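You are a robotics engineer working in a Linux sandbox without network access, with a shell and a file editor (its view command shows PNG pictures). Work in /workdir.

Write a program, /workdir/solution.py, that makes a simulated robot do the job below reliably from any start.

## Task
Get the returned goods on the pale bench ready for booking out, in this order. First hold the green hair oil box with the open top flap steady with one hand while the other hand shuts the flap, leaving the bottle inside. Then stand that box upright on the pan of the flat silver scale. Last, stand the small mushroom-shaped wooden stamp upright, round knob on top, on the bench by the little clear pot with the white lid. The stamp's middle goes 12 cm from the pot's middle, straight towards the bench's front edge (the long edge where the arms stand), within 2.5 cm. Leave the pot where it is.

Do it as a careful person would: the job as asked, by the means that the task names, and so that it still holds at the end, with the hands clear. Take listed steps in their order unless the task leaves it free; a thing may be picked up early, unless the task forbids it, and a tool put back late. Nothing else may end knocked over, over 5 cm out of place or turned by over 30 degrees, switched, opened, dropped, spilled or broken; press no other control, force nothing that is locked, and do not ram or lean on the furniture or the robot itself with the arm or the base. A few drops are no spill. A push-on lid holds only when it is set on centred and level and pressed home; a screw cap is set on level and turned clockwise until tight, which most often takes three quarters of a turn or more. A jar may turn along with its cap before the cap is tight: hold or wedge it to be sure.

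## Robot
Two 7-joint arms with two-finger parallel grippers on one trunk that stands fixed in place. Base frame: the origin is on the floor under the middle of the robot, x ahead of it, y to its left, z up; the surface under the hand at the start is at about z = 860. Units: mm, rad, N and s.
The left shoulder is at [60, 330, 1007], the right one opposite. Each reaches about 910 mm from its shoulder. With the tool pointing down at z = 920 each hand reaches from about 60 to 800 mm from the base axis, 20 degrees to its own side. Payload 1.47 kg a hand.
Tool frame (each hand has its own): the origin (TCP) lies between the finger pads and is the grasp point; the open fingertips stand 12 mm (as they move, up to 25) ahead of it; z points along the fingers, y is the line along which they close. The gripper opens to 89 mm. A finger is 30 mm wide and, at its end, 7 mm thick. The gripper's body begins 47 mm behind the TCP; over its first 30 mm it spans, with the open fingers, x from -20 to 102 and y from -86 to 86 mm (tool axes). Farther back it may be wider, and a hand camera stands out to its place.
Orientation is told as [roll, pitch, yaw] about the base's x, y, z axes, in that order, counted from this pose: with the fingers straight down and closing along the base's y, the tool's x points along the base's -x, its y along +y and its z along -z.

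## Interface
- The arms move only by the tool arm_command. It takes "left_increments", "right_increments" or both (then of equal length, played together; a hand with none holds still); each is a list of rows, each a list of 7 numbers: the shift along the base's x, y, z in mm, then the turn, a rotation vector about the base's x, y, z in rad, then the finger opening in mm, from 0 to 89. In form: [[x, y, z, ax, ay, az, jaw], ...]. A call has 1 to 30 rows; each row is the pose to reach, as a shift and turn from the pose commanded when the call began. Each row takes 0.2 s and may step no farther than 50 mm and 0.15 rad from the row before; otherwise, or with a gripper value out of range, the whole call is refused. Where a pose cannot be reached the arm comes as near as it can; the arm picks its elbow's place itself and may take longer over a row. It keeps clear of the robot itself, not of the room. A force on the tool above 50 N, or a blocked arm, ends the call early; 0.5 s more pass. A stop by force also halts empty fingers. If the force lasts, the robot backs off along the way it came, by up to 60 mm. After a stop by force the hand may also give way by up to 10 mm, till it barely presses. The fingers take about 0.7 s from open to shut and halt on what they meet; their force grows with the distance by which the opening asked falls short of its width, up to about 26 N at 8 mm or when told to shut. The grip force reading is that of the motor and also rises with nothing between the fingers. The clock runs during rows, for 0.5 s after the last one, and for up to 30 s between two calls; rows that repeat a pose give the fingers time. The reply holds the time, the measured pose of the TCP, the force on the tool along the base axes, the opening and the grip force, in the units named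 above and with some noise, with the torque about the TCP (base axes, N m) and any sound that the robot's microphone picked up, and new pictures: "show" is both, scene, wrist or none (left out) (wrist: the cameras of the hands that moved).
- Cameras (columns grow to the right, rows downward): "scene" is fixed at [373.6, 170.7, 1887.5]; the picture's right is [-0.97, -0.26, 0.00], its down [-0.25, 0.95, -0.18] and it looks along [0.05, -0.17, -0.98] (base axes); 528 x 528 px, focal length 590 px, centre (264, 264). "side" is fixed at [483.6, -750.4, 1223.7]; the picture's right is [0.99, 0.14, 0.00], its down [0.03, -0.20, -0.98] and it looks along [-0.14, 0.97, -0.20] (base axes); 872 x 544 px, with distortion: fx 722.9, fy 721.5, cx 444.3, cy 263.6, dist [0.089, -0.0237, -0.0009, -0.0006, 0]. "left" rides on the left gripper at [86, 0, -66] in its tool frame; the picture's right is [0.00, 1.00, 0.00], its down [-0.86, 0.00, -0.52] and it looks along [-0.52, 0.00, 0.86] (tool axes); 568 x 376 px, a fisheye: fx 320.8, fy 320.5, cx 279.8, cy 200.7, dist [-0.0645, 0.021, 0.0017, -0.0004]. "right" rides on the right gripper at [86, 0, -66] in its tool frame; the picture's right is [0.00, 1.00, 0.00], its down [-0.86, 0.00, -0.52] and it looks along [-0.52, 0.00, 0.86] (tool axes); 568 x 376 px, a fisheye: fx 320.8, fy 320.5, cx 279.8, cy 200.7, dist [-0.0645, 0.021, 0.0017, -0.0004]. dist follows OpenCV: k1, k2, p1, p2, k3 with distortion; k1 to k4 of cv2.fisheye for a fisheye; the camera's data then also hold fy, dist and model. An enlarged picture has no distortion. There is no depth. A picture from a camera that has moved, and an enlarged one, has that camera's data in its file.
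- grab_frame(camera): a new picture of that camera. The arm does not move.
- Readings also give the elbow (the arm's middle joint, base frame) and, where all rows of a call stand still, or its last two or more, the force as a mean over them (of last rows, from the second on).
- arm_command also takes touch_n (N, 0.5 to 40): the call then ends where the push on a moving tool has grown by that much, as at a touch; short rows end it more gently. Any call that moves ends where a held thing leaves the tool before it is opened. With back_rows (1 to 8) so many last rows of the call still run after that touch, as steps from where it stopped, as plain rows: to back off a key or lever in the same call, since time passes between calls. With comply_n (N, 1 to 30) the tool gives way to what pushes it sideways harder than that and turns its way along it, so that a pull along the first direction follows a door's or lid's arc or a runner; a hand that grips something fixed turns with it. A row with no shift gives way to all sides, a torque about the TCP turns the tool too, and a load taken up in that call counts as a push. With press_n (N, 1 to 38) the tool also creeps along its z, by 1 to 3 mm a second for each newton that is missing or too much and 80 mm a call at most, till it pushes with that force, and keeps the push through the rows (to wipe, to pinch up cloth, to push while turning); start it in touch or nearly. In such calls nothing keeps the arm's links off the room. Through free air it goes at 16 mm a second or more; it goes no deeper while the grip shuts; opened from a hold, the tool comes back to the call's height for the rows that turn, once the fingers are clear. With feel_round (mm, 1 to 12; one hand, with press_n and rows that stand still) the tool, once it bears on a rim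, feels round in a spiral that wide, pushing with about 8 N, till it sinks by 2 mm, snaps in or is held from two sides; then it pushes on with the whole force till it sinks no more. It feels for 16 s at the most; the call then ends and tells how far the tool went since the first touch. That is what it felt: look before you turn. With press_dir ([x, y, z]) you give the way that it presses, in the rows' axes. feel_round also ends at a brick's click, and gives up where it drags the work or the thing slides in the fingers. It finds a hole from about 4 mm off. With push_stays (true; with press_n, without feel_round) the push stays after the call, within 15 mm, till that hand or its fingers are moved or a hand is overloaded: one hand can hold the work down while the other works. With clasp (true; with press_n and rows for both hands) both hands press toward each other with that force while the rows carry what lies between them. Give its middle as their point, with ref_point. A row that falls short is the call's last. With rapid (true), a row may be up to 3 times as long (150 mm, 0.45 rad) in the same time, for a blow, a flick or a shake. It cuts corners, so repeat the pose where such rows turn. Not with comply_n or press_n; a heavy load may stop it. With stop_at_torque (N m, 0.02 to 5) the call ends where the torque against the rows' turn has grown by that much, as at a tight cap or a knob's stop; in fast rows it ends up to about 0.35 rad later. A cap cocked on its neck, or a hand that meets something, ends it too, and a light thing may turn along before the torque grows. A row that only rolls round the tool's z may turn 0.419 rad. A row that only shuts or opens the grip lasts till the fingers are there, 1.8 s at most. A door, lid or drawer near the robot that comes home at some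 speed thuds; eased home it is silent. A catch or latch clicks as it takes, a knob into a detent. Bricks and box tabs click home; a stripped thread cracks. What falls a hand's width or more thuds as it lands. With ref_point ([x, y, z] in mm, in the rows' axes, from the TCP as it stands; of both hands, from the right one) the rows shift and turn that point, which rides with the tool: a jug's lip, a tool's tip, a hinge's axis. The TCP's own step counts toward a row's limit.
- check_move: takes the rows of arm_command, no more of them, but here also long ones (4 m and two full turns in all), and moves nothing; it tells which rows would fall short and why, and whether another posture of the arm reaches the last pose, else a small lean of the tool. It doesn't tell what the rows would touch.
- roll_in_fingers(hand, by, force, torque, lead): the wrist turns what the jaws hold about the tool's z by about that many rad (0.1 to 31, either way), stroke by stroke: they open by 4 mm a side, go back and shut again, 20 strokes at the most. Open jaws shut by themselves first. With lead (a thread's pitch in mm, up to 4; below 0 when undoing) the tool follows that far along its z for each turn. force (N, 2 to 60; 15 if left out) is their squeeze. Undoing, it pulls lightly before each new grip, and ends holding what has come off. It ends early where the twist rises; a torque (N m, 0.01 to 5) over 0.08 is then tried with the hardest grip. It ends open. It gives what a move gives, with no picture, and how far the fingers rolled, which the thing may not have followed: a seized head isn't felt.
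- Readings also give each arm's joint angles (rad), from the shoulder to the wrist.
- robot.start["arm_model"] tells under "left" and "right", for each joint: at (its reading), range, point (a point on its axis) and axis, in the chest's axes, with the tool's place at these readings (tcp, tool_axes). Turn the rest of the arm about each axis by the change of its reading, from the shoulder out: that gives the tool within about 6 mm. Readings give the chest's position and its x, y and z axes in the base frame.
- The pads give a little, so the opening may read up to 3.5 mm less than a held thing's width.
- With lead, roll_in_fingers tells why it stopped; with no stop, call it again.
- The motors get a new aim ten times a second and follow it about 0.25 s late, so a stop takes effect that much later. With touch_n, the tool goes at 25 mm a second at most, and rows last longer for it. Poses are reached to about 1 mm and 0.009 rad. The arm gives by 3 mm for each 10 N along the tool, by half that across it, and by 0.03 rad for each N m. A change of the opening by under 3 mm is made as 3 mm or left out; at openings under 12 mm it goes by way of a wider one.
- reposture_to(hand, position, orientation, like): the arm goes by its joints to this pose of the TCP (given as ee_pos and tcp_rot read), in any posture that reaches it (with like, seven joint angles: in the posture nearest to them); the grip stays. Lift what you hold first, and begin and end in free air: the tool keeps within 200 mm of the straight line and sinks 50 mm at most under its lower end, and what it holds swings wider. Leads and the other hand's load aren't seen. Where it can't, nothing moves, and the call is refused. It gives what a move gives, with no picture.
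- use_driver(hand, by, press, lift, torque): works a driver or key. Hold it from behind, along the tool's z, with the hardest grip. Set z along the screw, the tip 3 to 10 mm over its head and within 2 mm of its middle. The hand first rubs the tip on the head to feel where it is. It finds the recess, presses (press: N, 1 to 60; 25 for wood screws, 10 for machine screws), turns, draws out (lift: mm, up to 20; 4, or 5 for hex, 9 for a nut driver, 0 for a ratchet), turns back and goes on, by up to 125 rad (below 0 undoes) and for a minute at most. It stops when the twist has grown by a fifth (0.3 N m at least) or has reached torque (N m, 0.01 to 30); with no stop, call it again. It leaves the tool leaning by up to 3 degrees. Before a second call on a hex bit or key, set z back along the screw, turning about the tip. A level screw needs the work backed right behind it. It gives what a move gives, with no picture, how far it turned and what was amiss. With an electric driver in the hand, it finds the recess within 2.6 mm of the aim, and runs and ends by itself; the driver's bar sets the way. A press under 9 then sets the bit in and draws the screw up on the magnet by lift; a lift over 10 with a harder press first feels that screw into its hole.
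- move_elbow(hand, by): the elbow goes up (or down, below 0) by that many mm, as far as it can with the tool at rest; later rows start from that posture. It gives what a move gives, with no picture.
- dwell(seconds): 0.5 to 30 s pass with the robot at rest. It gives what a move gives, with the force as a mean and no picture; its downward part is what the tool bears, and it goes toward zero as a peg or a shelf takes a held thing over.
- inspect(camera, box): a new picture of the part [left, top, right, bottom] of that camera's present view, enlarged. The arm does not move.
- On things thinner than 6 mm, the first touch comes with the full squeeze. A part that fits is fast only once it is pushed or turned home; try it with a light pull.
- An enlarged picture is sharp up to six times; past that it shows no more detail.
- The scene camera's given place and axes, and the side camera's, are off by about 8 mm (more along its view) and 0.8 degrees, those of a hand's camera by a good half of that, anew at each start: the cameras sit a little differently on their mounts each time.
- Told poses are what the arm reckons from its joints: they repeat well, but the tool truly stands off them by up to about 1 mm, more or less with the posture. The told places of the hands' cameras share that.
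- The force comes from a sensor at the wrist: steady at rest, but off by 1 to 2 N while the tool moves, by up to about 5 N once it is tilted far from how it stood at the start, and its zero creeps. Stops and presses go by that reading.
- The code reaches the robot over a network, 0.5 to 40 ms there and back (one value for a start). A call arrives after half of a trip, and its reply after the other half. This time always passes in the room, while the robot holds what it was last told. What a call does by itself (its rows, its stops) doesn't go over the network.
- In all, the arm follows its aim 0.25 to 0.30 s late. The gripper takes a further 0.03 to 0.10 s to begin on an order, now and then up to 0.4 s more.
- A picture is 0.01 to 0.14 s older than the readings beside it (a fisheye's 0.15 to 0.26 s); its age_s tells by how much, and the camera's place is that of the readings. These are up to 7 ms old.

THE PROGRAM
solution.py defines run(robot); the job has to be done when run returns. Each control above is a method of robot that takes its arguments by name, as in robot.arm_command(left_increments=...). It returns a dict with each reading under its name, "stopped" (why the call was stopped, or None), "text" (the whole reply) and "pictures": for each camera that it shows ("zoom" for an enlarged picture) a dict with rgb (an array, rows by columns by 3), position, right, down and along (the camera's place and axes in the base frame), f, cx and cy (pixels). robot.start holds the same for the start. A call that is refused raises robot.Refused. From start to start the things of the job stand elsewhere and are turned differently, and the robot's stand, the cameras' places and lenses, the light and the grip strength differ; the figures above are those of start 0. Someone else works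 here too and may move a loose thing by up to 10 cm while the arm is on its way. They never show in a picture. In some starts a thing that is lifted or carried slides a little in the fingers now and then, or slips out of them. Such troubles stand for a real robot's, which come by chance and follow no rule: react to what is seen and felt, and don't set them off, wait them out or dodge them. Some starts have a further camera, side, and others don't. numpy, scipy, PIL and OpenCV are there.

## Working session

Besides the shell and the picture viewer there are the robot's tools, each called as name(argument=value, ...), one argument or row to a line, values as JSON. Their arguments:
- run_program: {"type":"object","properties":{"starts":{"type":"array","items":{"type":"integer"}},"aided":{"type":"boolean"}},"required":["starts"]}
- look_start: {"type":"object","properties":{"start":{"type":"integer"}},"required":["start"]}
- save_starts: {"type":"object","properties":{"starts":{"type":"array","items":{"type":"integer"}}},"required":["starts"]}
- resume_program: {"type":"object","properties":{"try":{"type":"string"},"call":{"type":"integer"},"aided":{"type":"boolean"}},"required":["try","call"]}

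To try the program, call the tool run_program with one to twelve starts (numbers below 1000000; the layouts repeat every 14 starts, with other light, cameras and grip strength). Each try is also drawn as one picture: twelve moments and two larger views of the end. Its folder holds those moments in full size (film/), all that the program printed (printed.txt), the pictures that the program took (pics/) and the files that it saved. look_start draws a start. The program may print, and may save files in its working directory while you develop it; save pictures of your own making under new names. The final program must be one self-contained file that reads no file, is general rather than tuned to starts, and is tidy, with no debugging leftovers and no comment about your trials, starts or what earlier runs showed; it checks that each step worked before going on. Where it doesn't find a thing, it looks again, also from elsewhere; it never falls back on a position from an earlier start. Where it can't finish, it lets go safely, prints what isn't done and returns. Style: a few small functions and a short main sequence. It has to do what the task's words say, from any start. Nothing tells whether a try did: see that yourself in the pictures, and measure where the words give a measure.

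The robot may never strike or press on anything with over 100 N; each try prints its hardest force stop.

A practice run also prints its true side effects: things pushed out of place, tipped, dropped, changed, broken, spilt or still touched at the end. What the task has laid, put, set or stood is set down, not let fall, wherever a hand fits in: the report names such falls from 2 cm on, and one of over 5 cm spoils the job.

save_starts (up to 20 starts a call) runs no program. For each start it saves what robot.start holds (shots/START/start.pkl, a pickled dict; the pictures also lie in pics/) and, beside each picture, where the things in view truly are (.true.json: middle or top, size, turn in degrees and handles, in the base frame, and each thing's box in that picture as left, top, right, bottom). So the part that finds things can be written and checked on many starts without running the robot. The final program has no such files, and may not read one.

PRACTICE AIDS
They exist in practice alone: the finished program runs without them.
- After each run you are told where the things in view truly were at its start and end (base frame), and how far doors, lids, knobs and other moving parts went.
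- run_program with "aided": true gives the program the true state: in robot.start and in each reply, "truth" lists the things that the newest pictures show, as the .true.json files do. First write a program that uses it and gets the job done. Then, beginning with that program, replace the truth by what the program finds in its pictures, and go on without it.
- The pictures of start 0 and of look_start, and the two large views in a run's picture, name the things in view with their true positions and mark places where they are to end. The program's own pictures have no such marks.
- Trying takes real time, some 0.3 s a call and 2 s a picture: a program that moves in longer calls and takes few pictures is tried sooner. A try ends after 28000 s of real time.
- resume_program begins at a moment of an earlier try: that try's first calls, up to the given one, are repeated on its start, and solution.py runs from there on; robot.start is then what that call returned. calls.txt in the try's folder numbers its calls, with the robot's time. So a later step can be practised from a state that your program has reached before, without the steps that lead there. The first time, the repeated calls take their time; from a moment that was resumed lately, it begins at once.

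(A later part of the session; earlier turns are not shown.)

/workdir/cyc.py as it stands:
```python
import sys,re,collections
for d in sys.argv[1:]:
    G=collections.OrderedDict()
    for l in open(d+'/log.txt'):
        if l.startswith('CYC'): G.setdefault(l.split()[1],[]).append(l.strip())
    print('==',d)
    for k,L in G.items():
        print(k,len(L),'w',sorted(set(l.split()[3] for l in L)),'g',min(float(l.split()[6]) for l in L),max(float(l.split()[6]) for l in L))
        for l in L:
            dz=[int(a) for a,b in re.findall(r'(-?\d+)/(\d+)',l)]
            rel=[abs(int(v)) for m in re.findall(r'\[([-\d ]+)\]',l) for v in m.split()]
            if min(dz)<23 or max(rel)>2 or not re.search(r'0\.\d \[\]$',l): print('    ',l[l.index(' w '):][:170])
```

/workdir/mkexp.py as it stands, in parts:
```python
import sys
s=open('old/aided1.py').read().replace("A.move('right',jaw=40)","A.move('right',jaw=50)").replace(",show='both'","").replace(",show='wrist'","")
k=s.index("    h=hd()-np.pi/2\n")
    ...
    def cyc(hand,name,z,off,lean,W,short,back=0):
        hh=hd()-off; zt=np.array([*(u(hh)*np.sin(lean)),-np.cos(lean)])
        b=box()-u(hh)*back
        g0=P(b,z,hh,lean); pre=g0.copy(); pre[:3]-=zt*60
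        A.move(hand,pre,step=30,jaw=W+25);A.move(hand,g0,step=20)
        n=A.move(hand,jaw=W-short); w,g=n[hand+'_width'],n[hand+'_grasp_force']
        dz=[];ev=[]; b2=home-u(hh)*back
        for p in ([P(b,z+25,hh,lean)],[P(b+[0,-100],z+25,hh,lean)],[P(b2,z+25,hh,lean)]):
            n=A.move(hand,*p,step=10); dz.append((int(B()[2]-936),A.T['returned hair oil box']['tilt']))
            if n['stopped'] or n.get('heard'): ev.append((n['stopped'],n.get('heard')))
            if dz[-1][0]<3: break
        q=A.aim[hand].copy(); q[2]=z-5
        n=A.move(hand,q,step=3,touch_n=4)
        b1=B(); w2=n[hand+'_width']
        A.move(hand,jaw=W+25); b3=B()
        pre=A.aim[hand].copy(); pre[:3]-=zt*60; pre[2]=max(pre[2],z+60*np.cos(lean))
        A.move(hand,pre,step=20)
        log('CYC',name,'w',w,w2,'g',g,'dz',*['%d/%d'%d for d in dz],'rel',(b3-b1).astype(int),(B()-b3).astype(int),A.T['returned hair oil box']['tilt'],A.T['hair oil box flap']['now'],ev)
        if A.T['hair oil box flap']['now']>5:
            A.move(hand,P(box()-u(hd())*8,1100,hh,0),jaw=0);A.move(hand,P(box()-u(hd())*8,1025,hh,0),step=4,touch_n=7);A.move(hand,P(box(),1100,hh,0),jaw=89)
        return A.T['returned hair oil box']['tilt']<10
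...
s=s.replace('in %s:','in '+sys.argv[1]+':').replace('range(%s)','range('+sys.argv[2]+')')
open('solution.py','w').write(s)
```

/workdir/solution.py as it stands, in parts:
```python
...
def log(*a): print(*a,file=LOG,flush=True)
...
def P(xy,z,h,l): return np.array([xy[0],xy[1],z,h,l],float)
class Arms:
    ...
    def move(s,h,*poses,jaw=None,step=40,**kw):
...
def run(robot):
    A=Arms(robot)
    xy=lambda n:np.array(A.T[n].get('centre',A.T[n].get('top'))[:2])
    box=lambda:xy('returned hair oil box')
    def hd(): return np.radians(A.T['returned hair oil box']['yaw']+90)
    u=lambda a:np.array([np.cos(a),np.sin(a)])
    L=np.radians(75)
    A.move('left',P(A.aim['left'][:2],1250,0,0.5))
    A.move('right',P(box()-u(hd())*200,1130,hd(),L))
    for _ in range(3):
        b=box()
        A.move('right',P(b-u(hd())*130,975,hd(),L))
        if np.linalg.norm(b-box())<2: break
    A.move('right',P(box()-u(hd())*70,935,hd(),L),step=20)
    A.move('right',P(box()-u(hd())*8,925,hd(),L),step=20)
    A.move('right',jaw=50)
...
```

```bash
cd /workdir; python3 cyc.py runs/009_*
```

```text
== runs/009_start110
weak 22 w ['44.3'] g 7.4 8.8
      w 44.3 45.4 g 8.2 dz 25/0 1/2 rel [ 0  3 -1] [0 0 0] 0 -0.0 []
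      w 44.3 44.3 g 7.8 dz 0/0 rel [-1  0  0] [0 0 0] 0 -0.0 []
      w 44.3 44.3 g 7.4 dz 0/0 rel [0 0 0] [0 0 0] 0 -0.0 []
      w 44.3 44.3 g 8.2 dz 25/0 25/1 19/0 rel [0 0 0] [0 0 0] 0 -0.0 []
      w 44.3 44.3 g 8.3 dz 25/0 25/0 21/0 rel [0 0 0] [0 0 0] 0 -0.0 []
      w 44.3 45.7 g 8.3 dz 25/0 1/3 rel [ 0  2 -1] [0 0 0] 0 0.0 []
      w 44.3 44.3 g 8.2 dz 0/0 rel [0 0 0] [0 0 0] 0 0.0 []
      w 44.3 44.3 g 8.5 dz 25/0 25/0 18/0 rel [0 0 0] [0 0 0] 0 -0.0 []
      w 44.3 44.3 g 8.8 dz 24/0 19/0 19/0 rel [0 1 0] [0 0 0] 0 -0.0 []
      w 44.3 45.4 g 8.7 dz 25/0 1/2 rel [ 0  1 -1] [0 0 0] 0 0.0 []
corner 22 w ['43.9'] g 11.4 12.6
      w 43.9 44.6 g 12.0 dz 0/0 rel [0 1 0] [0 0 0] 0 -0.0 []
      w 43.9 45.4 g 11.4 dz 25/0 1/2 rel [0 1 0] [0 0 0] 0 -0.0 []
      w 43.9 44.6 g 12.2 dz 25/0 0/1 rel [0 2 0] [0 0 0] 0 -0.0 []
      w 43.9 43.9 g 11.9 dz 25/0 20/4 19/4 rel [-8 12 -2] [0 0 0] 0 -0.0 []
      w 43.9 43.9 g 12.4 dz 25/0 26/0 20/4 rel [-12  10  -3] [0 0 0] 0 -0.0 []
      w 43.9 43.9 g 12.1 dz 25/0 25/0 20/4 rel [-7 10 -2] [0 0 0] 0 -0.0 []
      w 43.9 43.9 g 11.8 dz 25/0 25/0 20/4 rel [-9 12 -2] [0 1 0] 0 -0.0 []
      w 43.9 43.9 g 12.3 dz 25/0 20/4 19/4 rel [-8 12 -2] [-1  1  0] 0 -0.0 []
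      w 43.9 44.6 g 11.6 dz 0/1 rel [0 1 0] [0 0 0] 0 -0.0 []
      w 43.9 43.9 g 11.7 dz 25/0 25/0 21/1 rel [-9  8 -3] [0 0 0] 0 -0.0 []
      w 43.9 44.6 g 11.9 dz 25/0 0/1 rel [-1  1  0] [0 0 0] 0 -0.0 []
diag 22 w ['54.7', '55.1'] g 11.6 13.0
      w 55.1 54.7 g 11.9 dz 25/0 25/0 22/3 rel [ 0  4 -1] [0 0 0] 0 -0.0 []
      w 54.7 54.7 g 12.4 dz 24/0 25/0 25/0 rel [-6 -5 -1] [0 0 0] 0 0.0 []
      w 54.7 55.4 g 12.3 dz 1/0 rel [-1  0  0] [0 0 0] 0 0.0 []
      w 55.1 55.4 g 12.8 dz 0/0 rel [0 0 0] [0 0 0] 0 -0.0 []
      w 55.1 54.7 g 11.7 dz 24/0 21/3 21/3 rel [-2  3 -1] [0 0 0] 0 0.0 []
      w 54.7 55.4 g 13.0 dz 1/0 rel [ 0 -1  0] [0 0 0] 0 0.0 []
      w 54.7 54.7 g 12.8 dz 24/0 25/0 21/3 rel [ 0  3 -1] [0 0 0] 0 -0.0 []
      w 55.1 55.4 g 12.5 dz 0/0 rel [0 0 0] [0 0 0] 0 -0.0 []
      w 54.7 55.4 g 11.9 dz 25/0 3/23 3/4 rel [ 0  5 -1] [0 0 0] 0 0.0 []
side 2 w ['55.1'] g 9.9 10.4
      w 55.1 55.1 g 9.9 dz 25/0 25/0 21/2 rel [ 0  2 -1] [0 0 0] 0 -0.0 []
      w 55.1 55.1 g 10.4 dz 26/0 1/31 rel [ 0 -1  0] [  3 -48 -55] 90 159.4 []
== runs/009_start112
weak 22 w ['44.1', '44.3', '44.7'] g 12.3 15.8
      w 44.3 44.1 g 15.8 dz 25/0 20/0 20/0 rel [0 0 0] [0 0 0] 0 -0.0 []
      w 44.1 44.1 g 12.8 dz 24/0 25/0 21/0 rel [0 0 0] [0 0 0] 0 -0.0 []
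      w 44.1 44.7 g 12.4 dz 24/0 1/2 rel [ 0  2 -1] [0 0 0] 0 0.0 []
      w 44.3 45.1 g 14.0 dz 25/0 1/2 rel [ 0  2 -1] [0 0 0] 0 0.0 []
      w 44.1 45.6 g 12.7 dz 25/0 1/3 rel [ 0  3 -1] [0 0 0] 0 0.0 []
      w 44.3 44.7 g 13.2 dz 25/0 0/1 rel [1 1 0] [0 0 0] 0 0.0 []
      w 44.1 44.3 g 12.9 dz 0/0 rel [1 0 0] [0 0 0] 0 0.0 []
corner 22 w ['44.1'] g 16.5 18.9
      w 44.1 44.3 g 16.8 dz 0/0 rel [0 0 0] [0 0 0] 0 0.0 []
      w 44.1 44.1 g 17.4 dz 26/0 25/0 22/1 rel [-2  0 -1] [0 0 0] 0 -0.0 []
      w 44.1 44.1 g 16.9 dz 26/0 25/0 21/1 rel [-1  0 -1] [0 0 0] 0 -0.0 []
      w 44.1 44.1 g 16.9 dz 26/0 25/0 20/1 rel [-5 13 -1] [-1  1  0] 0 -0.0 []
      w 44.1 44.1 g 17.0 dz 25/0 19/4 19/4 rel [-9 12 -2] [0 1 0] 0 -0.0 []
      w 44.1 44.7 g 17.1 dz 0/0 rel [0 0 0] [0 0 0] 0 -0.0 []
      w 44.1 44.1 g 17.5 dz 25/0 22/1 22/1 rel [-1  0  0] [0 0 0] 0 -0.0 []
      w 44.1 44.1 g 16.5 dz 24/0 25/0 19/4 rel [-9 13 -2] [-1  1  0] 0 -0.0 []
diag 18 w ['54.8'] g 16.4 17.8
      w 54.8 55.6 g 16.8 dz 1/2 rel [ 0  2 -1] [0 0 0] 0 0.0 []
      w 54.8 55.6 g 16.4 dz 24/0 3/20 2/4 rel [ 0  5 -1] [0 0 0] 0 0.0 []
      w 54.8 55.6 g 17.4 dz 5/0 4/1 5/1 rel [0 1 0] [0 0 0] 0 0.0 []
      w 54.8 55.6 g 17.1 dz 7/0 6/0 7/0 rel [0 0 0] [0 0 0] 0 0.0 []
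      w 54.8 55.6 g 17.2 dz 1/3 rel [ 0  3 -1] [0 0 0] 0 -0.0 []
      w 54.8 54.8 g 17.0 dz 24/0 21/3 20/3 rel [-10  -1  -1] [0 0 0] 0 0.0 []
      w 54.8 55.6 g 17.5 dz 2/6 rel [ 0  7 -2] [0 0 0] 0 -0.0 []
      w 54.8 55.6 g 17.4 dz 25/0 3/10 2/4 rel [ 0  5 -1] [0 0 0] 0 -0.0 []
      w 54.8 55.6 g 17.0 dz 2/6 rel [-1  7 -2] [0 0 0] 0 -0.0 []
      w 54.8 55.6 g 16.8 dz 24/0 2/25 rel [  3 -69 -56] [0 0 0] 90 35.1 []
```

```bash
cd /workdir; python3 mkexp.py "[('left','corner',987,np.pi/2,0.5,45,7,16)]" 12; python3 - <<'E'
s=open('solution.py').read()
s=s.replace("""        A.move(hand,jaw=W+25); b3=B()
""","""        if 3<dz[-1][0]<23:
            for j in (42,45,48,52,58,64,70):
                n=A.move(hand,jaw=j); t=A.T['returned hair oil box']
                log('OPEN',j,n[hand+'_width'],n[hand+'_grasp_force'],n[hand+'_mean force'],t['centre'],t['yaw'],t['tilt'],A.T['hair oil box flap']['now'])
                if j in(42,52,70):
                    robot.inspect(camera='left',box=[180,230,400,376])
                    robot.inspect(camera='side',box=[330,150,630,450])
        A.move(hand,jaw=W+25); b3=B()
""")
open('solution.py','w').write(s)
E
```

```text
(no output)
```

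run_program(
  starts=[110],
  aided=true,
)

```text
start 110: the program ran to its end; ended at 211 s after 144 calls; force stops 0; side effects: none; picture: runs/010_start110/film.png
truly, at the start (base frame, mm): returned hair oil box middle [460.0, 100.0, 936.0], turned 0.0 degrees; hair oil box flap middle [460.0, 126.0, 1037.0], turned to 100.0 degrees (shut 0.0, open 160.0); check scale pan top [648.0, 250.0, 878.0], turned -90.0 degrees; rubber stamp middle [715.0, 109.0, 899.0], turned -90.0 degrees; bench front strip top [420.0, -50.0, 860.0], turned -90.0 degrees; hair oil flask middle [460.0, 100.0, 933.0], turned 0.0 degrees; sample pot lid middle [600.0, -190.0, 897.0], turned -90.0 degrees; sample pot middle [600.0, -190.0, 880.0], turned -90.0 degrees; check scale tare button middle [544.0, 195.0, 879.0], slid to -0.0 (shut 0.0, open 2.0)
truly, at the end (base frame, mm): returned hair oil box middle [459.0, 100.0, 936.0], turned 1.0 degrees; hair oil box flap middle [460.0, 98.0, 1012.0], turned to -0.0 degrees (shut 0.0, open 160.0); check scale pan top [648.0, 250.0, 878.0], turned -90.0 degrees; rubber stamp middle [715.0, 109.0, 899.0], turned -90.0 degrees; bench front strip top [420.0, -50.0, 860.0], turned -90.0 degrees; hair oil flask middle [460.0, 101.0, 933.0], turned 0.0 degrees; check scale tare button middle [544.0, 195.0, 879.0], slid to -0.0 (shut 0.0, open 2.0); sample pot lid middle [600.0, -190.0, 897.0], turned -90.0 degrees; sample pot middle [600.0, -190.0, 880.0], turned -90.0 degrees; return slip card middle [490.0, 500.0, 860.0], turned -90.0 degrees; check scale middle [630.0, 250.0, 869.0], turned -90.0 degrees
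truly, parts that move: hair oil box flap turns from 0 (shut) to 160 (open) degrees: 100 at the start, -0 to 100 on the way, -0 at the end; check scale tare button slides from 0 (shut) to 2 (open) mm: -0 at the start, -0 to -0 on the way, -0 at the end; green print key slides from 0 (shut) to 4 (open) mm: -0 at the start, -0 to -0 on the way, -0 at the end; ticket station power switch turns from -8 (shut) to 8 (open) degrees: 8 at the start, 8 to 8 on the way, 8 at the end
```

```bash
cd /workdir; grep "OPEN\|CYC" runs/010_start110/log.txt | cut -c1-130; ls runs/010_start110/pics/*zoom.png
```

```text
OPEN 42 44.3 5.1 [0.36, -1.1, -0.13] [456.0, 100.0, 940.0] 1.0 11 0.1
OPEN 45 45.4 0.0 [0.45, -1.16, 0.03] [441.0, 99.0, 936.0] 1.0 0 -0.0
OPEN 48 47.9 0.1 [0.45, -1.19, 0.04] [441.0, 99.0, 936.0] 1.0 0 -0.0
OPEN 52 51.8 0.1 [0.44, -1.22, -0.02] [441.0, 99.0, 936.0] 1.0 0 -0.0
OPEN 58 58.0 0.0 [0.45, -1.25, 0.01] [441.0, 99.0, 936.0] 1.0 0 -0.0
OPEN 64 64.1 0.2 [0.45, -1.25, 0.05] [441.0, 99.0, 936.0] 1.0 0 -0.0
OPEN 70 70.6 0.0 [0.48, -1.26, 0.04] [441.0, 99.0, 936.0] 1.0 0 -0.0
CYC corner w 44.3 43.9 g 11.6 dz 25/0 20/2 18/11 rel [-15  -1  -4] [0 0 0] 0 -0.0 []
CYC corner w 43.9 44.6 g 11.7 dz 0/0 rel [0 0 0] [0 0 0] 0 0.0 []
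CYC corner w 43.9 44.6 g 11.4 dz 0/0 rel [0 1 0] [0 0 0] 0 -0.0 []
CYC corner w 43.9 43.9 g 11.6 dz 25/0 25/0 25/0 rel [0 0 0] [0 0 0] 0 -0.0 []
CYC corner w 43.9 43.9 g 11.8 dz 26/0 26/0 25/0 rel [ 0 -1  0] [0 0 0] 0 -0.0 []
CYC corner w 43.9 43.9 g 11.9 dz 25/0 26/0 25/0 rel [0 0 0] [0 0 0] 0 -0.0 []
CYC corner w 43.9 43.9 g 12.5 dz 24/0 25/0 25/0 rel [0 0 0] [0 0 0] 0 -0.0 []
CYC corner w 43.9 43.9 g 12.2 dz 25/0 25/0 25/0 rel [0 0 0] [0 0 0] 0 -0.0 []
OPEN 42 44.3 5.9 [-0.07, -0.83, -1.07] [459.0, 100.0, 937.0] 1.0 1 -0.0
OPEN 45 45.4 0.0 [0.05, -0.93, -0.22] [458.0, 100.0, 936.0] 1.0 0 -0.0
OPEN 48 47.9 0.0 [0.08, -0.95, -0.11] [458.0, 100.0, 936.0] 1.0 0 -0.0
OPEN 52 51.8 0.1 [0.05, -0.96, -0.14] [458.0, 100.0, 936.0] 1.0 0 -0.0
OPEN 58 58.0 0.1 [0.08, -0.96, -0.15] [458.0, 100.0, 936.0] 1.0 0 -0.0
OPEN 64 64.1 0.1 [0.08, -0.97, -0.11] [458.0, 100.0, 936.0] 1.0 0 -0.0
OPEN 70 69.8 0.0 [0.09, -1.0, -0.13] [458.0, 100.0, 936.0] 1.0 0 -0.0
CYC corner w 43.9 43.9 g 12.5 dz 26/0 21/1 21/1 rel [-1  0 -1] [0 0 0] 0 -0.0 []
CYC corner w 43.9 43.9 g 11.0 dz 25/0 25/0 25/0 rel [0 0 0] [0 0 0] 0 -0.0 []
CYC corner w 43.9 44.6 g 12.5 dz 0/1 rel [0 1 0] [0 0 0] 0 -0.0 []
CYC corner w 43.9 43.9 g 10.5 dz 25/0 26/0 24/0 rel [-1  0  0] [0 0 0] 0 -0.0 []
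runs/010_start110/pics/031_zoom.png
runs/010_start110/pics/032_zoom.png
runs/010_start110/pics/037_zoom.png
runs/010_start110/pics/038_zoom.png
runs/010_start110/pics/042_zoom.png
runs/010_start110/pics/043_zoom.png
runs/010_start110/pics/130_zoom.png
runs/010_start110/pics/131_zoom.png
runs/010_start110/pics/136_zoom.png
runs/010_start110/pics/137_zoom.png
runs/010_start110/pics/141_zoom.png
runs/010_start110/pics/142_zoom.png
```

```bash
cd /workdir; python3 mkexp.py "[('left','corner',987,np.pi/2,0.5,45,7,16),('left','centre',987,np.pi/2,0.,45,6,3)]" 30; python3 - <<'E'
s=open('solution.py').read()
s=s.replace("""        A.move(hand,jaw=W+25); b3=B()
""","""        A.move(hand,jaw=W+2); A.move(hand,jaw=W+25); b3=B()
""")
open('solution.py','w').write(s)
E
sed -i 's/if min(dz)<23 or/if 8<min(dz)<23 or/; s/max(rel)>2/max(rel)>4/' cyc.py
```

```text
(no output)
```

run_program(
  starts=[110,112],
  aided=true,
)

```text
start 110: the program ran to its end; ended at 962 s after 607 calls; force stops 0; side effects: none; picture: runs/011_start110/film.png
truly, at the start (base frame, mm): returned hair oil box middle [460.0, 100.0, 936.0], turned 0.0 degrees; hair oil box flap middle [460.0, 126.0, 1037.0], turned to 100.0 degrees (shut 0.0, open 160.0); check scale pan top [648.0, 250.0, 878.0], turned -90.0 degrees; rubber stamp middle [715.0, 109.0, 899.0], turned -90.0 degrees; bench front strip top [420.0, -50.0, 860.0], turned -90.0 degrees; hair oil flask middle [460.0, 100.0, 933.0], turned 0.0 degrees; sample pot lid middle [600.0, -190.0, 897.0], turned -90.0 degrees; sample pot middle [600.0, -190.0, 880.0], turned -90.0 degrees; check scale tare button middle [544.0, 195.0, 879.0], slid to -0.0 (shut 0.0, open 2.0)
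truly, at the end (base frame, mm): returned hair oil box middle [460.0, 99.0, 936.0], turned -1.0 degrees; hair oil box flap middle [460.0, 97.0, 1012.0], turned to -0.0 degrees (shut 0.0, open 160.0); check scale pan top [648.0, 250.0, 878.0], turned -90.0 degrees; rubber stamp middle [715.0, 109.0, 899.0], turned -90.0 degrees; bench front strip top [420.0, -50.0, 860.0], turned -90.0 degrees; hair oil flask middle [460.0, 101.0, 933.0], turned -3.0 degrees; check scale tare button middle [544.0, 195.0, 879.0], slid to -0.0 (shut 0.0, open 2.0); sample pot lid middle [600.0, -190.0, 897.0], turned -90.0 degrees; sample pot middle [600.0, -190.0, 880.0], turned -90.0 degrees; return slip card middle [490.0, 500.0, 860.0], turned -90.0 degrees; check scale middle [630.0, 250.0, 869.0], turned -90.0 degrees
truly, parts that move: hair oil box flap turns from 0 (shut) to 160 (open) degrees: 100 at the start, -0 to 100 on the way, -0 at the end; check scale tare button slides from 0 (shut) to 2 (open) mm: -0 at the start, -0 to -0 on the way, -0 at the end; green print key slides from 0 (shut) to 4 (open) mm: -0 at the start, -0 to -0 on the way, -0 at the end; ticket station power switch turns from -8 (shut) to 8 (open) degrees: 8 at the start, 8 to 8 on the way, 8 at the end

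start 112: the program ran to its end; ended at 940 s after 593 calls; force stops 0; side effects: none; picture: runs/011_start112/film.png
truly, at the start (base frame, mm): returned hair oil box middle [410.0, 100.0, 936.0], turned 0.0 degrees; hair oil box flap middle [410.0, 126.0, 1037.0], turned to 100.0 degrees (shut 0.0, open 160.0); check scale pan top [598.0, 250.0, 878.0], turned -90.0 degrees; rubber stamp middle [664.0, 35.0, 899.0], turned -90.0 degrees; bench front strip top [370.0, -50.0, 860.0], turned -90.0 degrees; hair oil flask middle [410.0, 100.0, 933.0], turned 0.0 degrees; check scale tare button middle [494.0, 195.0, 879.0], slid to -0.0 (shut 0.0, open 2.0); sample pot lid middle [550.0, -190.0, 897.0], turned -90.0 degrees; sample pot middle [550.0, -190.0, 880.0], turned -90.0 degrees; check scale middle [580.0, 250.0, 869.0], turned -90.0 degrees
truly, at the end (base frame, mm): returned hair oil box middle [410.0, 99.0, 936.0], turned 3.0 degrees; hair oil box flap middle [410.0, 97.0, 1012.0], turned to -0.0 degrees (shut 0.0, open 160.0); check scale pan top [598.0, 250.0, 878.0], turned -90.0 degrees; rubber stamp middle [664.0, 35.0, 899.0], turned -90.0 degrees; bench front strip top [370.0, -50.0, 860.0], turned -90.0 degrees; hair oil flask middle [411.0, 99.0, 933.0], turned 14.0 degrees; check scale tare button middle [494.0, 195.0, 879.0], slid to -0.0 (shut 0.0, open 2.0); sample pot lid middle [550.0, -190.0, 897.0], turned -90.0 degrees; sample pot middle [550.0, -190.0, 880.0], turned -90.0 degrees; check scale middle [580.0, 250.0, 869.0], turned -90.0 degrees; return slip card middle [440.0, 500.0, 860.0], turned -90.0 degrees; old yellow offer ticket middle [580.0, 420.0, 860.0], turned -102.0 degrees
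truly, parts that move: hair oil box flap turns from 0 (shut) to 160 (open) degrees: 100 at the start, -0 to 100 on the way, -0 at the end; check scale tare button slides from 0 (shut) to 2 (open) mm: -0 at the start, -0 to -0 on the way, -0 at the end; green print key slides from 0 (shut) to 4 (open) mm: -0 at the start, -0 to -0 on the way, -0 at the end; ticket station power switch turns from -8 (shut) to 8 (open) degrees: 8 at the start, 8 to 8 on the way, 8 at the end
```

```bash
cd /workdir; python3 cyc.py runs/011_*
```

```text
== runs/011_start110
corner 30 w ['43.9', '44.3'] g 11.3 12.9
      w 43.9 43.9 g 11.7 dz 25/0 21/3 20/3 rel [-5  4 -1] [0 0 0] 0 -0.0 []
      w 43.9 43.9 g 12.3 dz 26/0 20/4 20/5 rel [-8  3 -2] [0 0 0] 0 -0.0 []
      w 43.9 43.9 g 11.9 dz 25/0 25/0 20/2 rel [-5  5 -1] [0 0 0] 0 -0.0 []
      w 43.9 43.9 g 12.1 dz 25/0 25/0 20/4 rel [-7  4 -2] [0 0 0] 0 -0.0 []
      w 43.9 43.9 g 12.0 dz 24/0 25/0 21/1 rel [-1  0  0] [0 0 0] 0 -0.0 []
      w 43.9 43.9 g 12.2 dz 19/3 20/3 19/3 rel [-4  1 -1] [0 0 0] 0 -0.0 []
centre 30 w ['43.9', '44.3'] g 9.5 11.0
      w 43.9 43.9 g 11.0 dz 25/0 19/1 18/1 rel [-1  0 -1] [0 0 0] 0 -0.0 []
      w 43.9 43.9 g 10.4 dz 25/0 25/0 21/1 rel [-1 -1  0] [0 0 0] 0 -0.0 []
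      w 44.3 43.9 g 9.6 dz 26/0 17/1 17/1 rel [-1  0  0] [0 0 0] 0 -0.0 []
      w 43.9 43.9 g 10.4 dz 25/0 20/1 20/1 rel [-1  0  0] [0 0 0] 0 -0.0 []
      w 43.9 43.9 g 10.5 dz 26/0 25/0 18/1 rel [-1 -1  0] [0 0 0] 0 -0.0 []
      w 43.9 43.9 g 10.7 dz 15/0 16/0 16/0 rel [0 3 0] [0 0 0] 0 -0.0 []
      w 43.9 43.9 g 10.2 dz 25/0 20/1 20/1 rel [-1  0  0] [0 0 0] 0 -0.0 []
      w 44.3 43.9 g 11.0 dz 21/1 17/1 17/1 rel [-2 -1 -1] [0 0 0] 0 -0.0 []
      w 43.9 43.9 g 9.9 dz 25/0 25/0 20/1 rel [-1  0  0] [0 0 0] 0 -0.0 []
== runs/011_start112
corner 30 w ['44.1'] g 16.1 18.3
      w 44.1 44.1 g 18.1 dz 21/1 21/1 21/1 rel [-4  0 -1] [0 0 0] 0 -0.0 []
      w 44.1 44.1 g 16.4 dz 26/0 20/5 20/5 rel [-7  4 -2] [0 0 0] 0 -0.0 []
      w 44.1 44.1 g 17.0 dz 25/0 25/0 19/3 rel [-4  2 -1] [0 0 0] 0 -0.0 []
      w 44.1 44.1 g 16.9 dz 25/0 20/4 19/4 rel [-7  4 -2] [0 0 0] 0 -0.0 []
      w 44.1 44.1 g 17.1 dz 24/0 20/4 20/4 rel [-6  4 -2] [0 0 0] 0 -0.0 []
      w 44.1 44.1 g 16.7 dz 25/0 22/1 21/1 rel [-2  0 -1] [0 0 0] 0 -0.0 []
      w 44.1 44.1 g 17.2 dz 25/0 25/0 20/2 rel [-4  3 -1] [0 0 0] 0 -0.0 []
centre 30 w ['44.1'] g 15.0 16.8
      w 44.1 44.1 g 15.3 dz 25/0 24/0 16/0 rel [0 0 0] [0 0 0] 0 -0.0 []
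      w 44.1 44.1 g 15.5 dz 25/0 25/0 21/1 rel [-1  0  0] [0 0 0] 0 -0.0 []
      w 44.1 44.1 g 16.1 dz 20/1 18/1 16/0 rel [0 0 0] [0 0 0] 0 -0.0 []
      w 44.1 44.1 g 15.1 dz 25/0 22/1 15/2 rel [ 2  5 -1] [0 0 0] 0 -0.0 []
      w 44.1 44.1 g 16.0 dz 25/0 25/0 22/0 rel [0 0 0] [0 0 0] 0 -0.0 []
      w 44.1 44.1 g 15.8 dz 24/0 18/1 19/1 rel [-2  0 -1] [0 0 0] 0 -0.0 []
      w 44.1 44.3 g 15.8 dz 9/0 9/0 9/0 rel [0 0 0] [0 0 0] 0 0.0 []
```

```bash
cd /workdir; python3 - <<'E'
s=open('old/aided1.py').read()
k=s.index("    A.move('left',P(A.aim['left'][:2],1250,0,0.5))")
s=s[:k]+"""    hand='right'; S=lambda:A.T['rubber stamp']; B=lambda:np.array(S()['centre'])
    A.move(hand,P([560,-60],1150,0.4,0.5),show='both')
    home=np.array([640,-30.])
    def cyc(name,z,lean,lift,hh,way):
        zt=np.array([*(u(hh)*np.sin(lean)),-np.cos(lean)])
        b=B()[:2]
        g0=P(b,z,hh,lean); pre=g0.copy(); pre[:3]-=zt*60
        A.move(hand,pre,step=30,jaw=65);A.move(hand,g0,step=20)
        n=A.move(hand,jaw=22); w,g=n[hand+'_width'],n[hand+'_grasp_force']
        dz=[];ev=[];ws=[]
        for p in ([P(b,z+lift,hh,lean)],[P(home+way,z+lift,hh,lean)],[P(home,z+lift,hh,lean)]):
            n=A.move(hand,*p,step=10); dz.append((int(B()[2]-899-lift+25),S()['tilt'])); ws.append(n[hand+'_width'])
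            if n['stopped'] or n.get('heard'): ev.append((n['stopped'],n.get('heard')))
            if n['stopped'] or n[hand+'_width']<24: break
        else:
            q=A.aim[hand].copy(); q[2]=z-5
            n=A.move(hand,q,step=3,touch_n=3)
        b1=B(); w2=n[hand+'_width']; ws.append(S()['tilt'])
        A.move(hand,jaw=35); A.move(hand,jaw=65); b3=B()
        pre=A.aim[hand].copy(); pre[:3]-=zt*60; pre[2]=max(pre[2],z+60*np.cos(lean))
        A.move(hand,pre,step=20)
        log('CYC',name,'w',w,w2,'g',g,'dz',*['%d/%d'%d for d in dz],'rel',(b3-b1).astype(int),(B()-b3).astype(int),S()['tilt'],*ws,0.0,ev)
        return S()['tilt']<10
    for rep in range(12):
        for args in (('across18',919,0.5,18,0.4,u(0.4+np.pi/2)*90),('along18',919,0.5,18,0.4,u(0.4)*-90),('along28',919,0.5,28,0.4,u(0.4)*-90),('deep12',912,0.5,12,0.4,u(0.4)*-90)):
            if not cyc(*args): return
"""
open('solution.py','w').write(s)
E
sed -i 's/if 8<min(dz)<23 or/if min(dz)<23 or/; s/\[:170\]/[:200]/' cyc.py
```

```text
(no output)
```

run_program(
  starts=[110,112],
  aided=true,
)

```text
start 110: the program ran to its end; ended at 139 s after 89 calls; force stops 0; side effects: stamp tipped; picture: runs/012_start110/film.png
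truly, at the start (base frame, mm): returned hair oil box middle [460.0, 100.0, 936.0], turned 0.0 degrees; hair oil box flap middle [460.0, 126.0, 1037.0], turned to 100.0 degrees (shut 0.0, open 160.0); check scale pan top [648.0, 250.0, 878.0], turned -90.0 degrees; rubber stamp middle [715.0, 109.0, 899.0], turned -90.0 degrees; bench front strip top [420.0, -50.0, 860.0], turned -90.0 degrees; hair oil flask middle [460.0, 100.0, 933.0], turned 0.0 degrees; sample pot lid middle [600.0, -190.0, 897.0], turned -90.0 degrees; sample pot middle [600.0, -190.0, 880.0], turned -90.0 degrees; check scale tare button middle [544.0, 195.0, 879.0], slid to -0.0 (shut 0.0, open 2.0)
truly, at the end (base frame, mm): returned hair oil box middle [460.0, 100.0, 936.0], turned 0.0 degrees; hair oil box flap middle [460.0, 126.0, 1037.0], turned to 100.0 degrees (shut 0.0, open 160.0); check scale pan top [648.0, 250.0, 878.0], turned -90.0 degrees; rubber stamp middle [531.0, 80.0, 876.0], turned -170.0 degrees; bench front strip top [420.0, -50.0, 860.0], turned -90.0 degrees; hair oil flask middle [460.0, 100.0, 933.0], turned 0.0 degrees; check scale tare button middle [544.0, 195.0, 879.0], slid to -0.0 (shut 0.0, open 2.0); check scale middle [630.0, 250.0, 869.0], turned -90.0 degrees; sample pot lid middle [600.0, -190.0, 897.0], turned -90.0 degrees; sample pot middle [600.0, -190.0, 880.0], turned -90.0 degrees; ink pad middle [920.0, 80.0, 868.0], turned -90.0 degrees; green print key middle [815.0, 308.0, 933.0], slid to -0.0 (shut 0.0, open 4.0); slate blue tester bottle pump middle [937.0, -90.0, 1054.0], slid to -0.0 (shut 0.0, open 8.0); slate blue tester bottle middle [940.0, -90.0, 948.0], turned -90.0 degrees; ticket station power switch middle [814.0, 363.0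, 932.0], turned to 8.0 degrees (shut -8.0, open 8.0); old yellow offer ticket middle [630.0, 420.0, 860.0], turned -102.0 degrees
truly, parts that move: hair oil box flap turns from 0 (shut) to 160 (open) degrees: 100 at the start, 100 to 100 on the way, 100 at the end; check scale tare button slides from 0 (shut) to 2 (open) mm: -0 at the start, -0 to -0 on the way, -0 at the end; slate blue tester bottle pump slides from 0 (shut) to 8 (open) mm: -0 at the start, -0 to -0 on the way, -0 at the end; copper brown shampoo bottle pump slides from 0 (shut) to 8 (open) mm: -0 at the start, -0 to -0 on the way, -0 at the end; green print key slides from 0 (shut) to 4 (open) mm: -0 at the start, -0 to -0 on the way, -0 at the end; ticket station power switch turns from -8 (shut) to 8 (open) degrees: 8 at the start, 8 to 8 on the way, 8 at the end; ticket roll lid turns from 0 (shut) to 105 (open) degrees: -0 at the start, -0 to -0 on the way, -0 at the end

start 112: the program ran to its end; ended at 318 s after 208 calls; force stops 0; side effects: stamp tipped; picture: runs/012_start112/film.png
truly, at the start (base frame, mm): returned hair oil box middle [410.0, 100.0, 936.0], turned 0.0 degrees; hair oil box flap middle [410.0, 126.0, 1037.0], turned to 100.0 degrees (shut 0.0, open 160.0); check scale pan top [598.0, 250.0, 878.0], turned -90.0 degrees; rubber stamp middle [664.0, 35.0, 899.0], turned -90.0 degrees; bench front strip top [370.0, -50.0, 860.0], turned -90.0 degrees; hair oil flask middle [410.0, 100.0, 933.0], turned 0.0 degrees; check scale tare button middle [494.0, 195.0, 879.0], slid to -0.0 (shut 0.0, open 2.0); sample pot lid middle [550.0, -190.0, 897.0], turned -90.0 degrees; sample pot middle [550.0, -190.0, 880.0], turned -90.0 degrees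; check scale middle [580.0, 250.0, 869.0], turned -90.0 degrees
truly, at the end (base frame, mm): returned hair oil box middle [410.0, 100.0, 936.0], turned 0.0 degrees; hair oil box flap middle [410.0, 126.0, 1037.0], turned to 100.0 degrees (shut 0.0, open 160.0); check scale pan top [598.0, 250.0, 878.0], turned -90.0 degrees; rubber stamp middle [536.0, 66.0, 876.0], turned -107.0 degrees; bench front strip top [370.0, -50.0, 860.0], turned -90.0 degrees; hair oil flask middle [410.0, 100.0, 933.0], turned 0.0 degrees; check scale tare button middle [494.0, 195.0, 879.0], slid to -0.0 (shut 0.0, open 2.0); check scale middle [580.0, 250.0, 869.0], turned -90.0 degrees; sample pot lid middle [550.0, -190.0, 897.0], turned -90.0 degrees; sample pot middle [550.0, -190.0, 880.0], turned -90.0 degrees; ink pad middle [870.0, 80.0, 868.0], turned -90.0 degrees; green print key middle [765.0, 308.0, 933.0], slid to -0.0 (shut 0.0, open 4.0); slate blue tester bottle pump middle [887.0, -90.0, 1054.0], slid to -0.0 (shut 0.0, open 8.0); slate blue tester bottle middle [890.0, -90.0, 948.0], turned -90.0 degrees; ticket station power switch middle [764.0, 363.0, 932.0], turned to 8.0 degrees (shut -8.0, open 8.0); ticket roll lid middle [839.0, 331.0, 970.0], turned to -0.0 degrees (shut 0.0, open 105.0)
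truly, parts that move: hair oil box flap turns from 0 (shut) to 160 (open) degrees: 100 at the start, 100 to 100 on the way, 100 at the end; check scale tare button slides from 0 (shut) to 2 (open) mm: -0 at the start, -0 to -0 on the way, -0 at the end; slate blue tester bottle pump slides from 0 (shut) to 8 (open) mm: -0 at the start, -0 to -0 on the way, -0 at the end; copper brown shampoo bottle pump slides from 0 (shut) to 8 (open) mm: -0 at the start, -0 to -0 on the way, -0 at the end; green print key slides from 0 (shut) to 4 (open) mm: -0 at the start, -0 to -0 on the way, -0 at the end; ticket station power switch turns from -8 (shut) to 8 (open) degrees: 8 at the start, 8 to 8 on the way, 8 at the end; ticket roll lid turns from 0 (shut) to 105 (open) degrees: -0 at the start, -0 to -0 on the way, -0 at the end
```

```bash
cd /workdir; python3 cyc.py runs/012_*
```

```text
== runs/012_start110
across18 3 w ['31.0'] g 20.4 21.1
      w 31.0 20.5 g 20.4 dz 25/0 1/55 rel [ -1  10 -17] [0 0 0] 89 31.0 20.5 55 0.0 [('stopped in row 9 (right hand): the held thing left the tool; the commanded pose is now the measured one', None)]
along18 2 w ['31.0'] g 20.4 21.0
      w 31.0 31.0 g 21.0 dz 20/1 19/1 20/1 rel [0 0 0] [0 0 0] 0 31.0 31.0 31.0 0 0.0 []
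along28 2 w ['31.0'] g 20.9 21.1
deep12 2 w ['30.2', '31.0'] g 20.4 20.6
      w 31.0 31.0 g 20.6 dz 21/0 19/0 19/0 rel [0 1 0] [0 0 0] 0 31.0 31.0 31.0 0 0.0 []
== runs/012_start112
across18 6 w ['30.4', '30.9'] g 27.0 27.8
      w 30.9 22.9 g 27.3 dz 25/0 45/10 rel [-44  25 -61] [0 0 0] 89 30.9 22.9 10 0.0 []
along18 5 w ['30.4', '30.9'] g 27.2 27.7
      w 30.9 20.8 g 27.2 dz 25/0 25/0 7/0 rel [0 0 0] [0 0 0] 0 30.9 30.9 20.8 0 0.0 [('stopped in row 5 (right hand): the held thing left the tool; the commanded pose is now the measured one', None)]
along28 5 w ['30.9'] g 27.0 27.6
      w 30.9 30.9 g 27.2 dz 25/0 22/1 23/1 rel [0 0 0] [0 0 0] 0 30.9 30.9 30.9 0 0.0 []
deep12 5 w ['30.4'] g 26.4 27.8
      w 30.4 30.4 g 27.1 dz 21/1 22/1 22/1 rel [0 0 0] [0 0 0] 0 30.4 30.4 30.4 0 0.0 []
```

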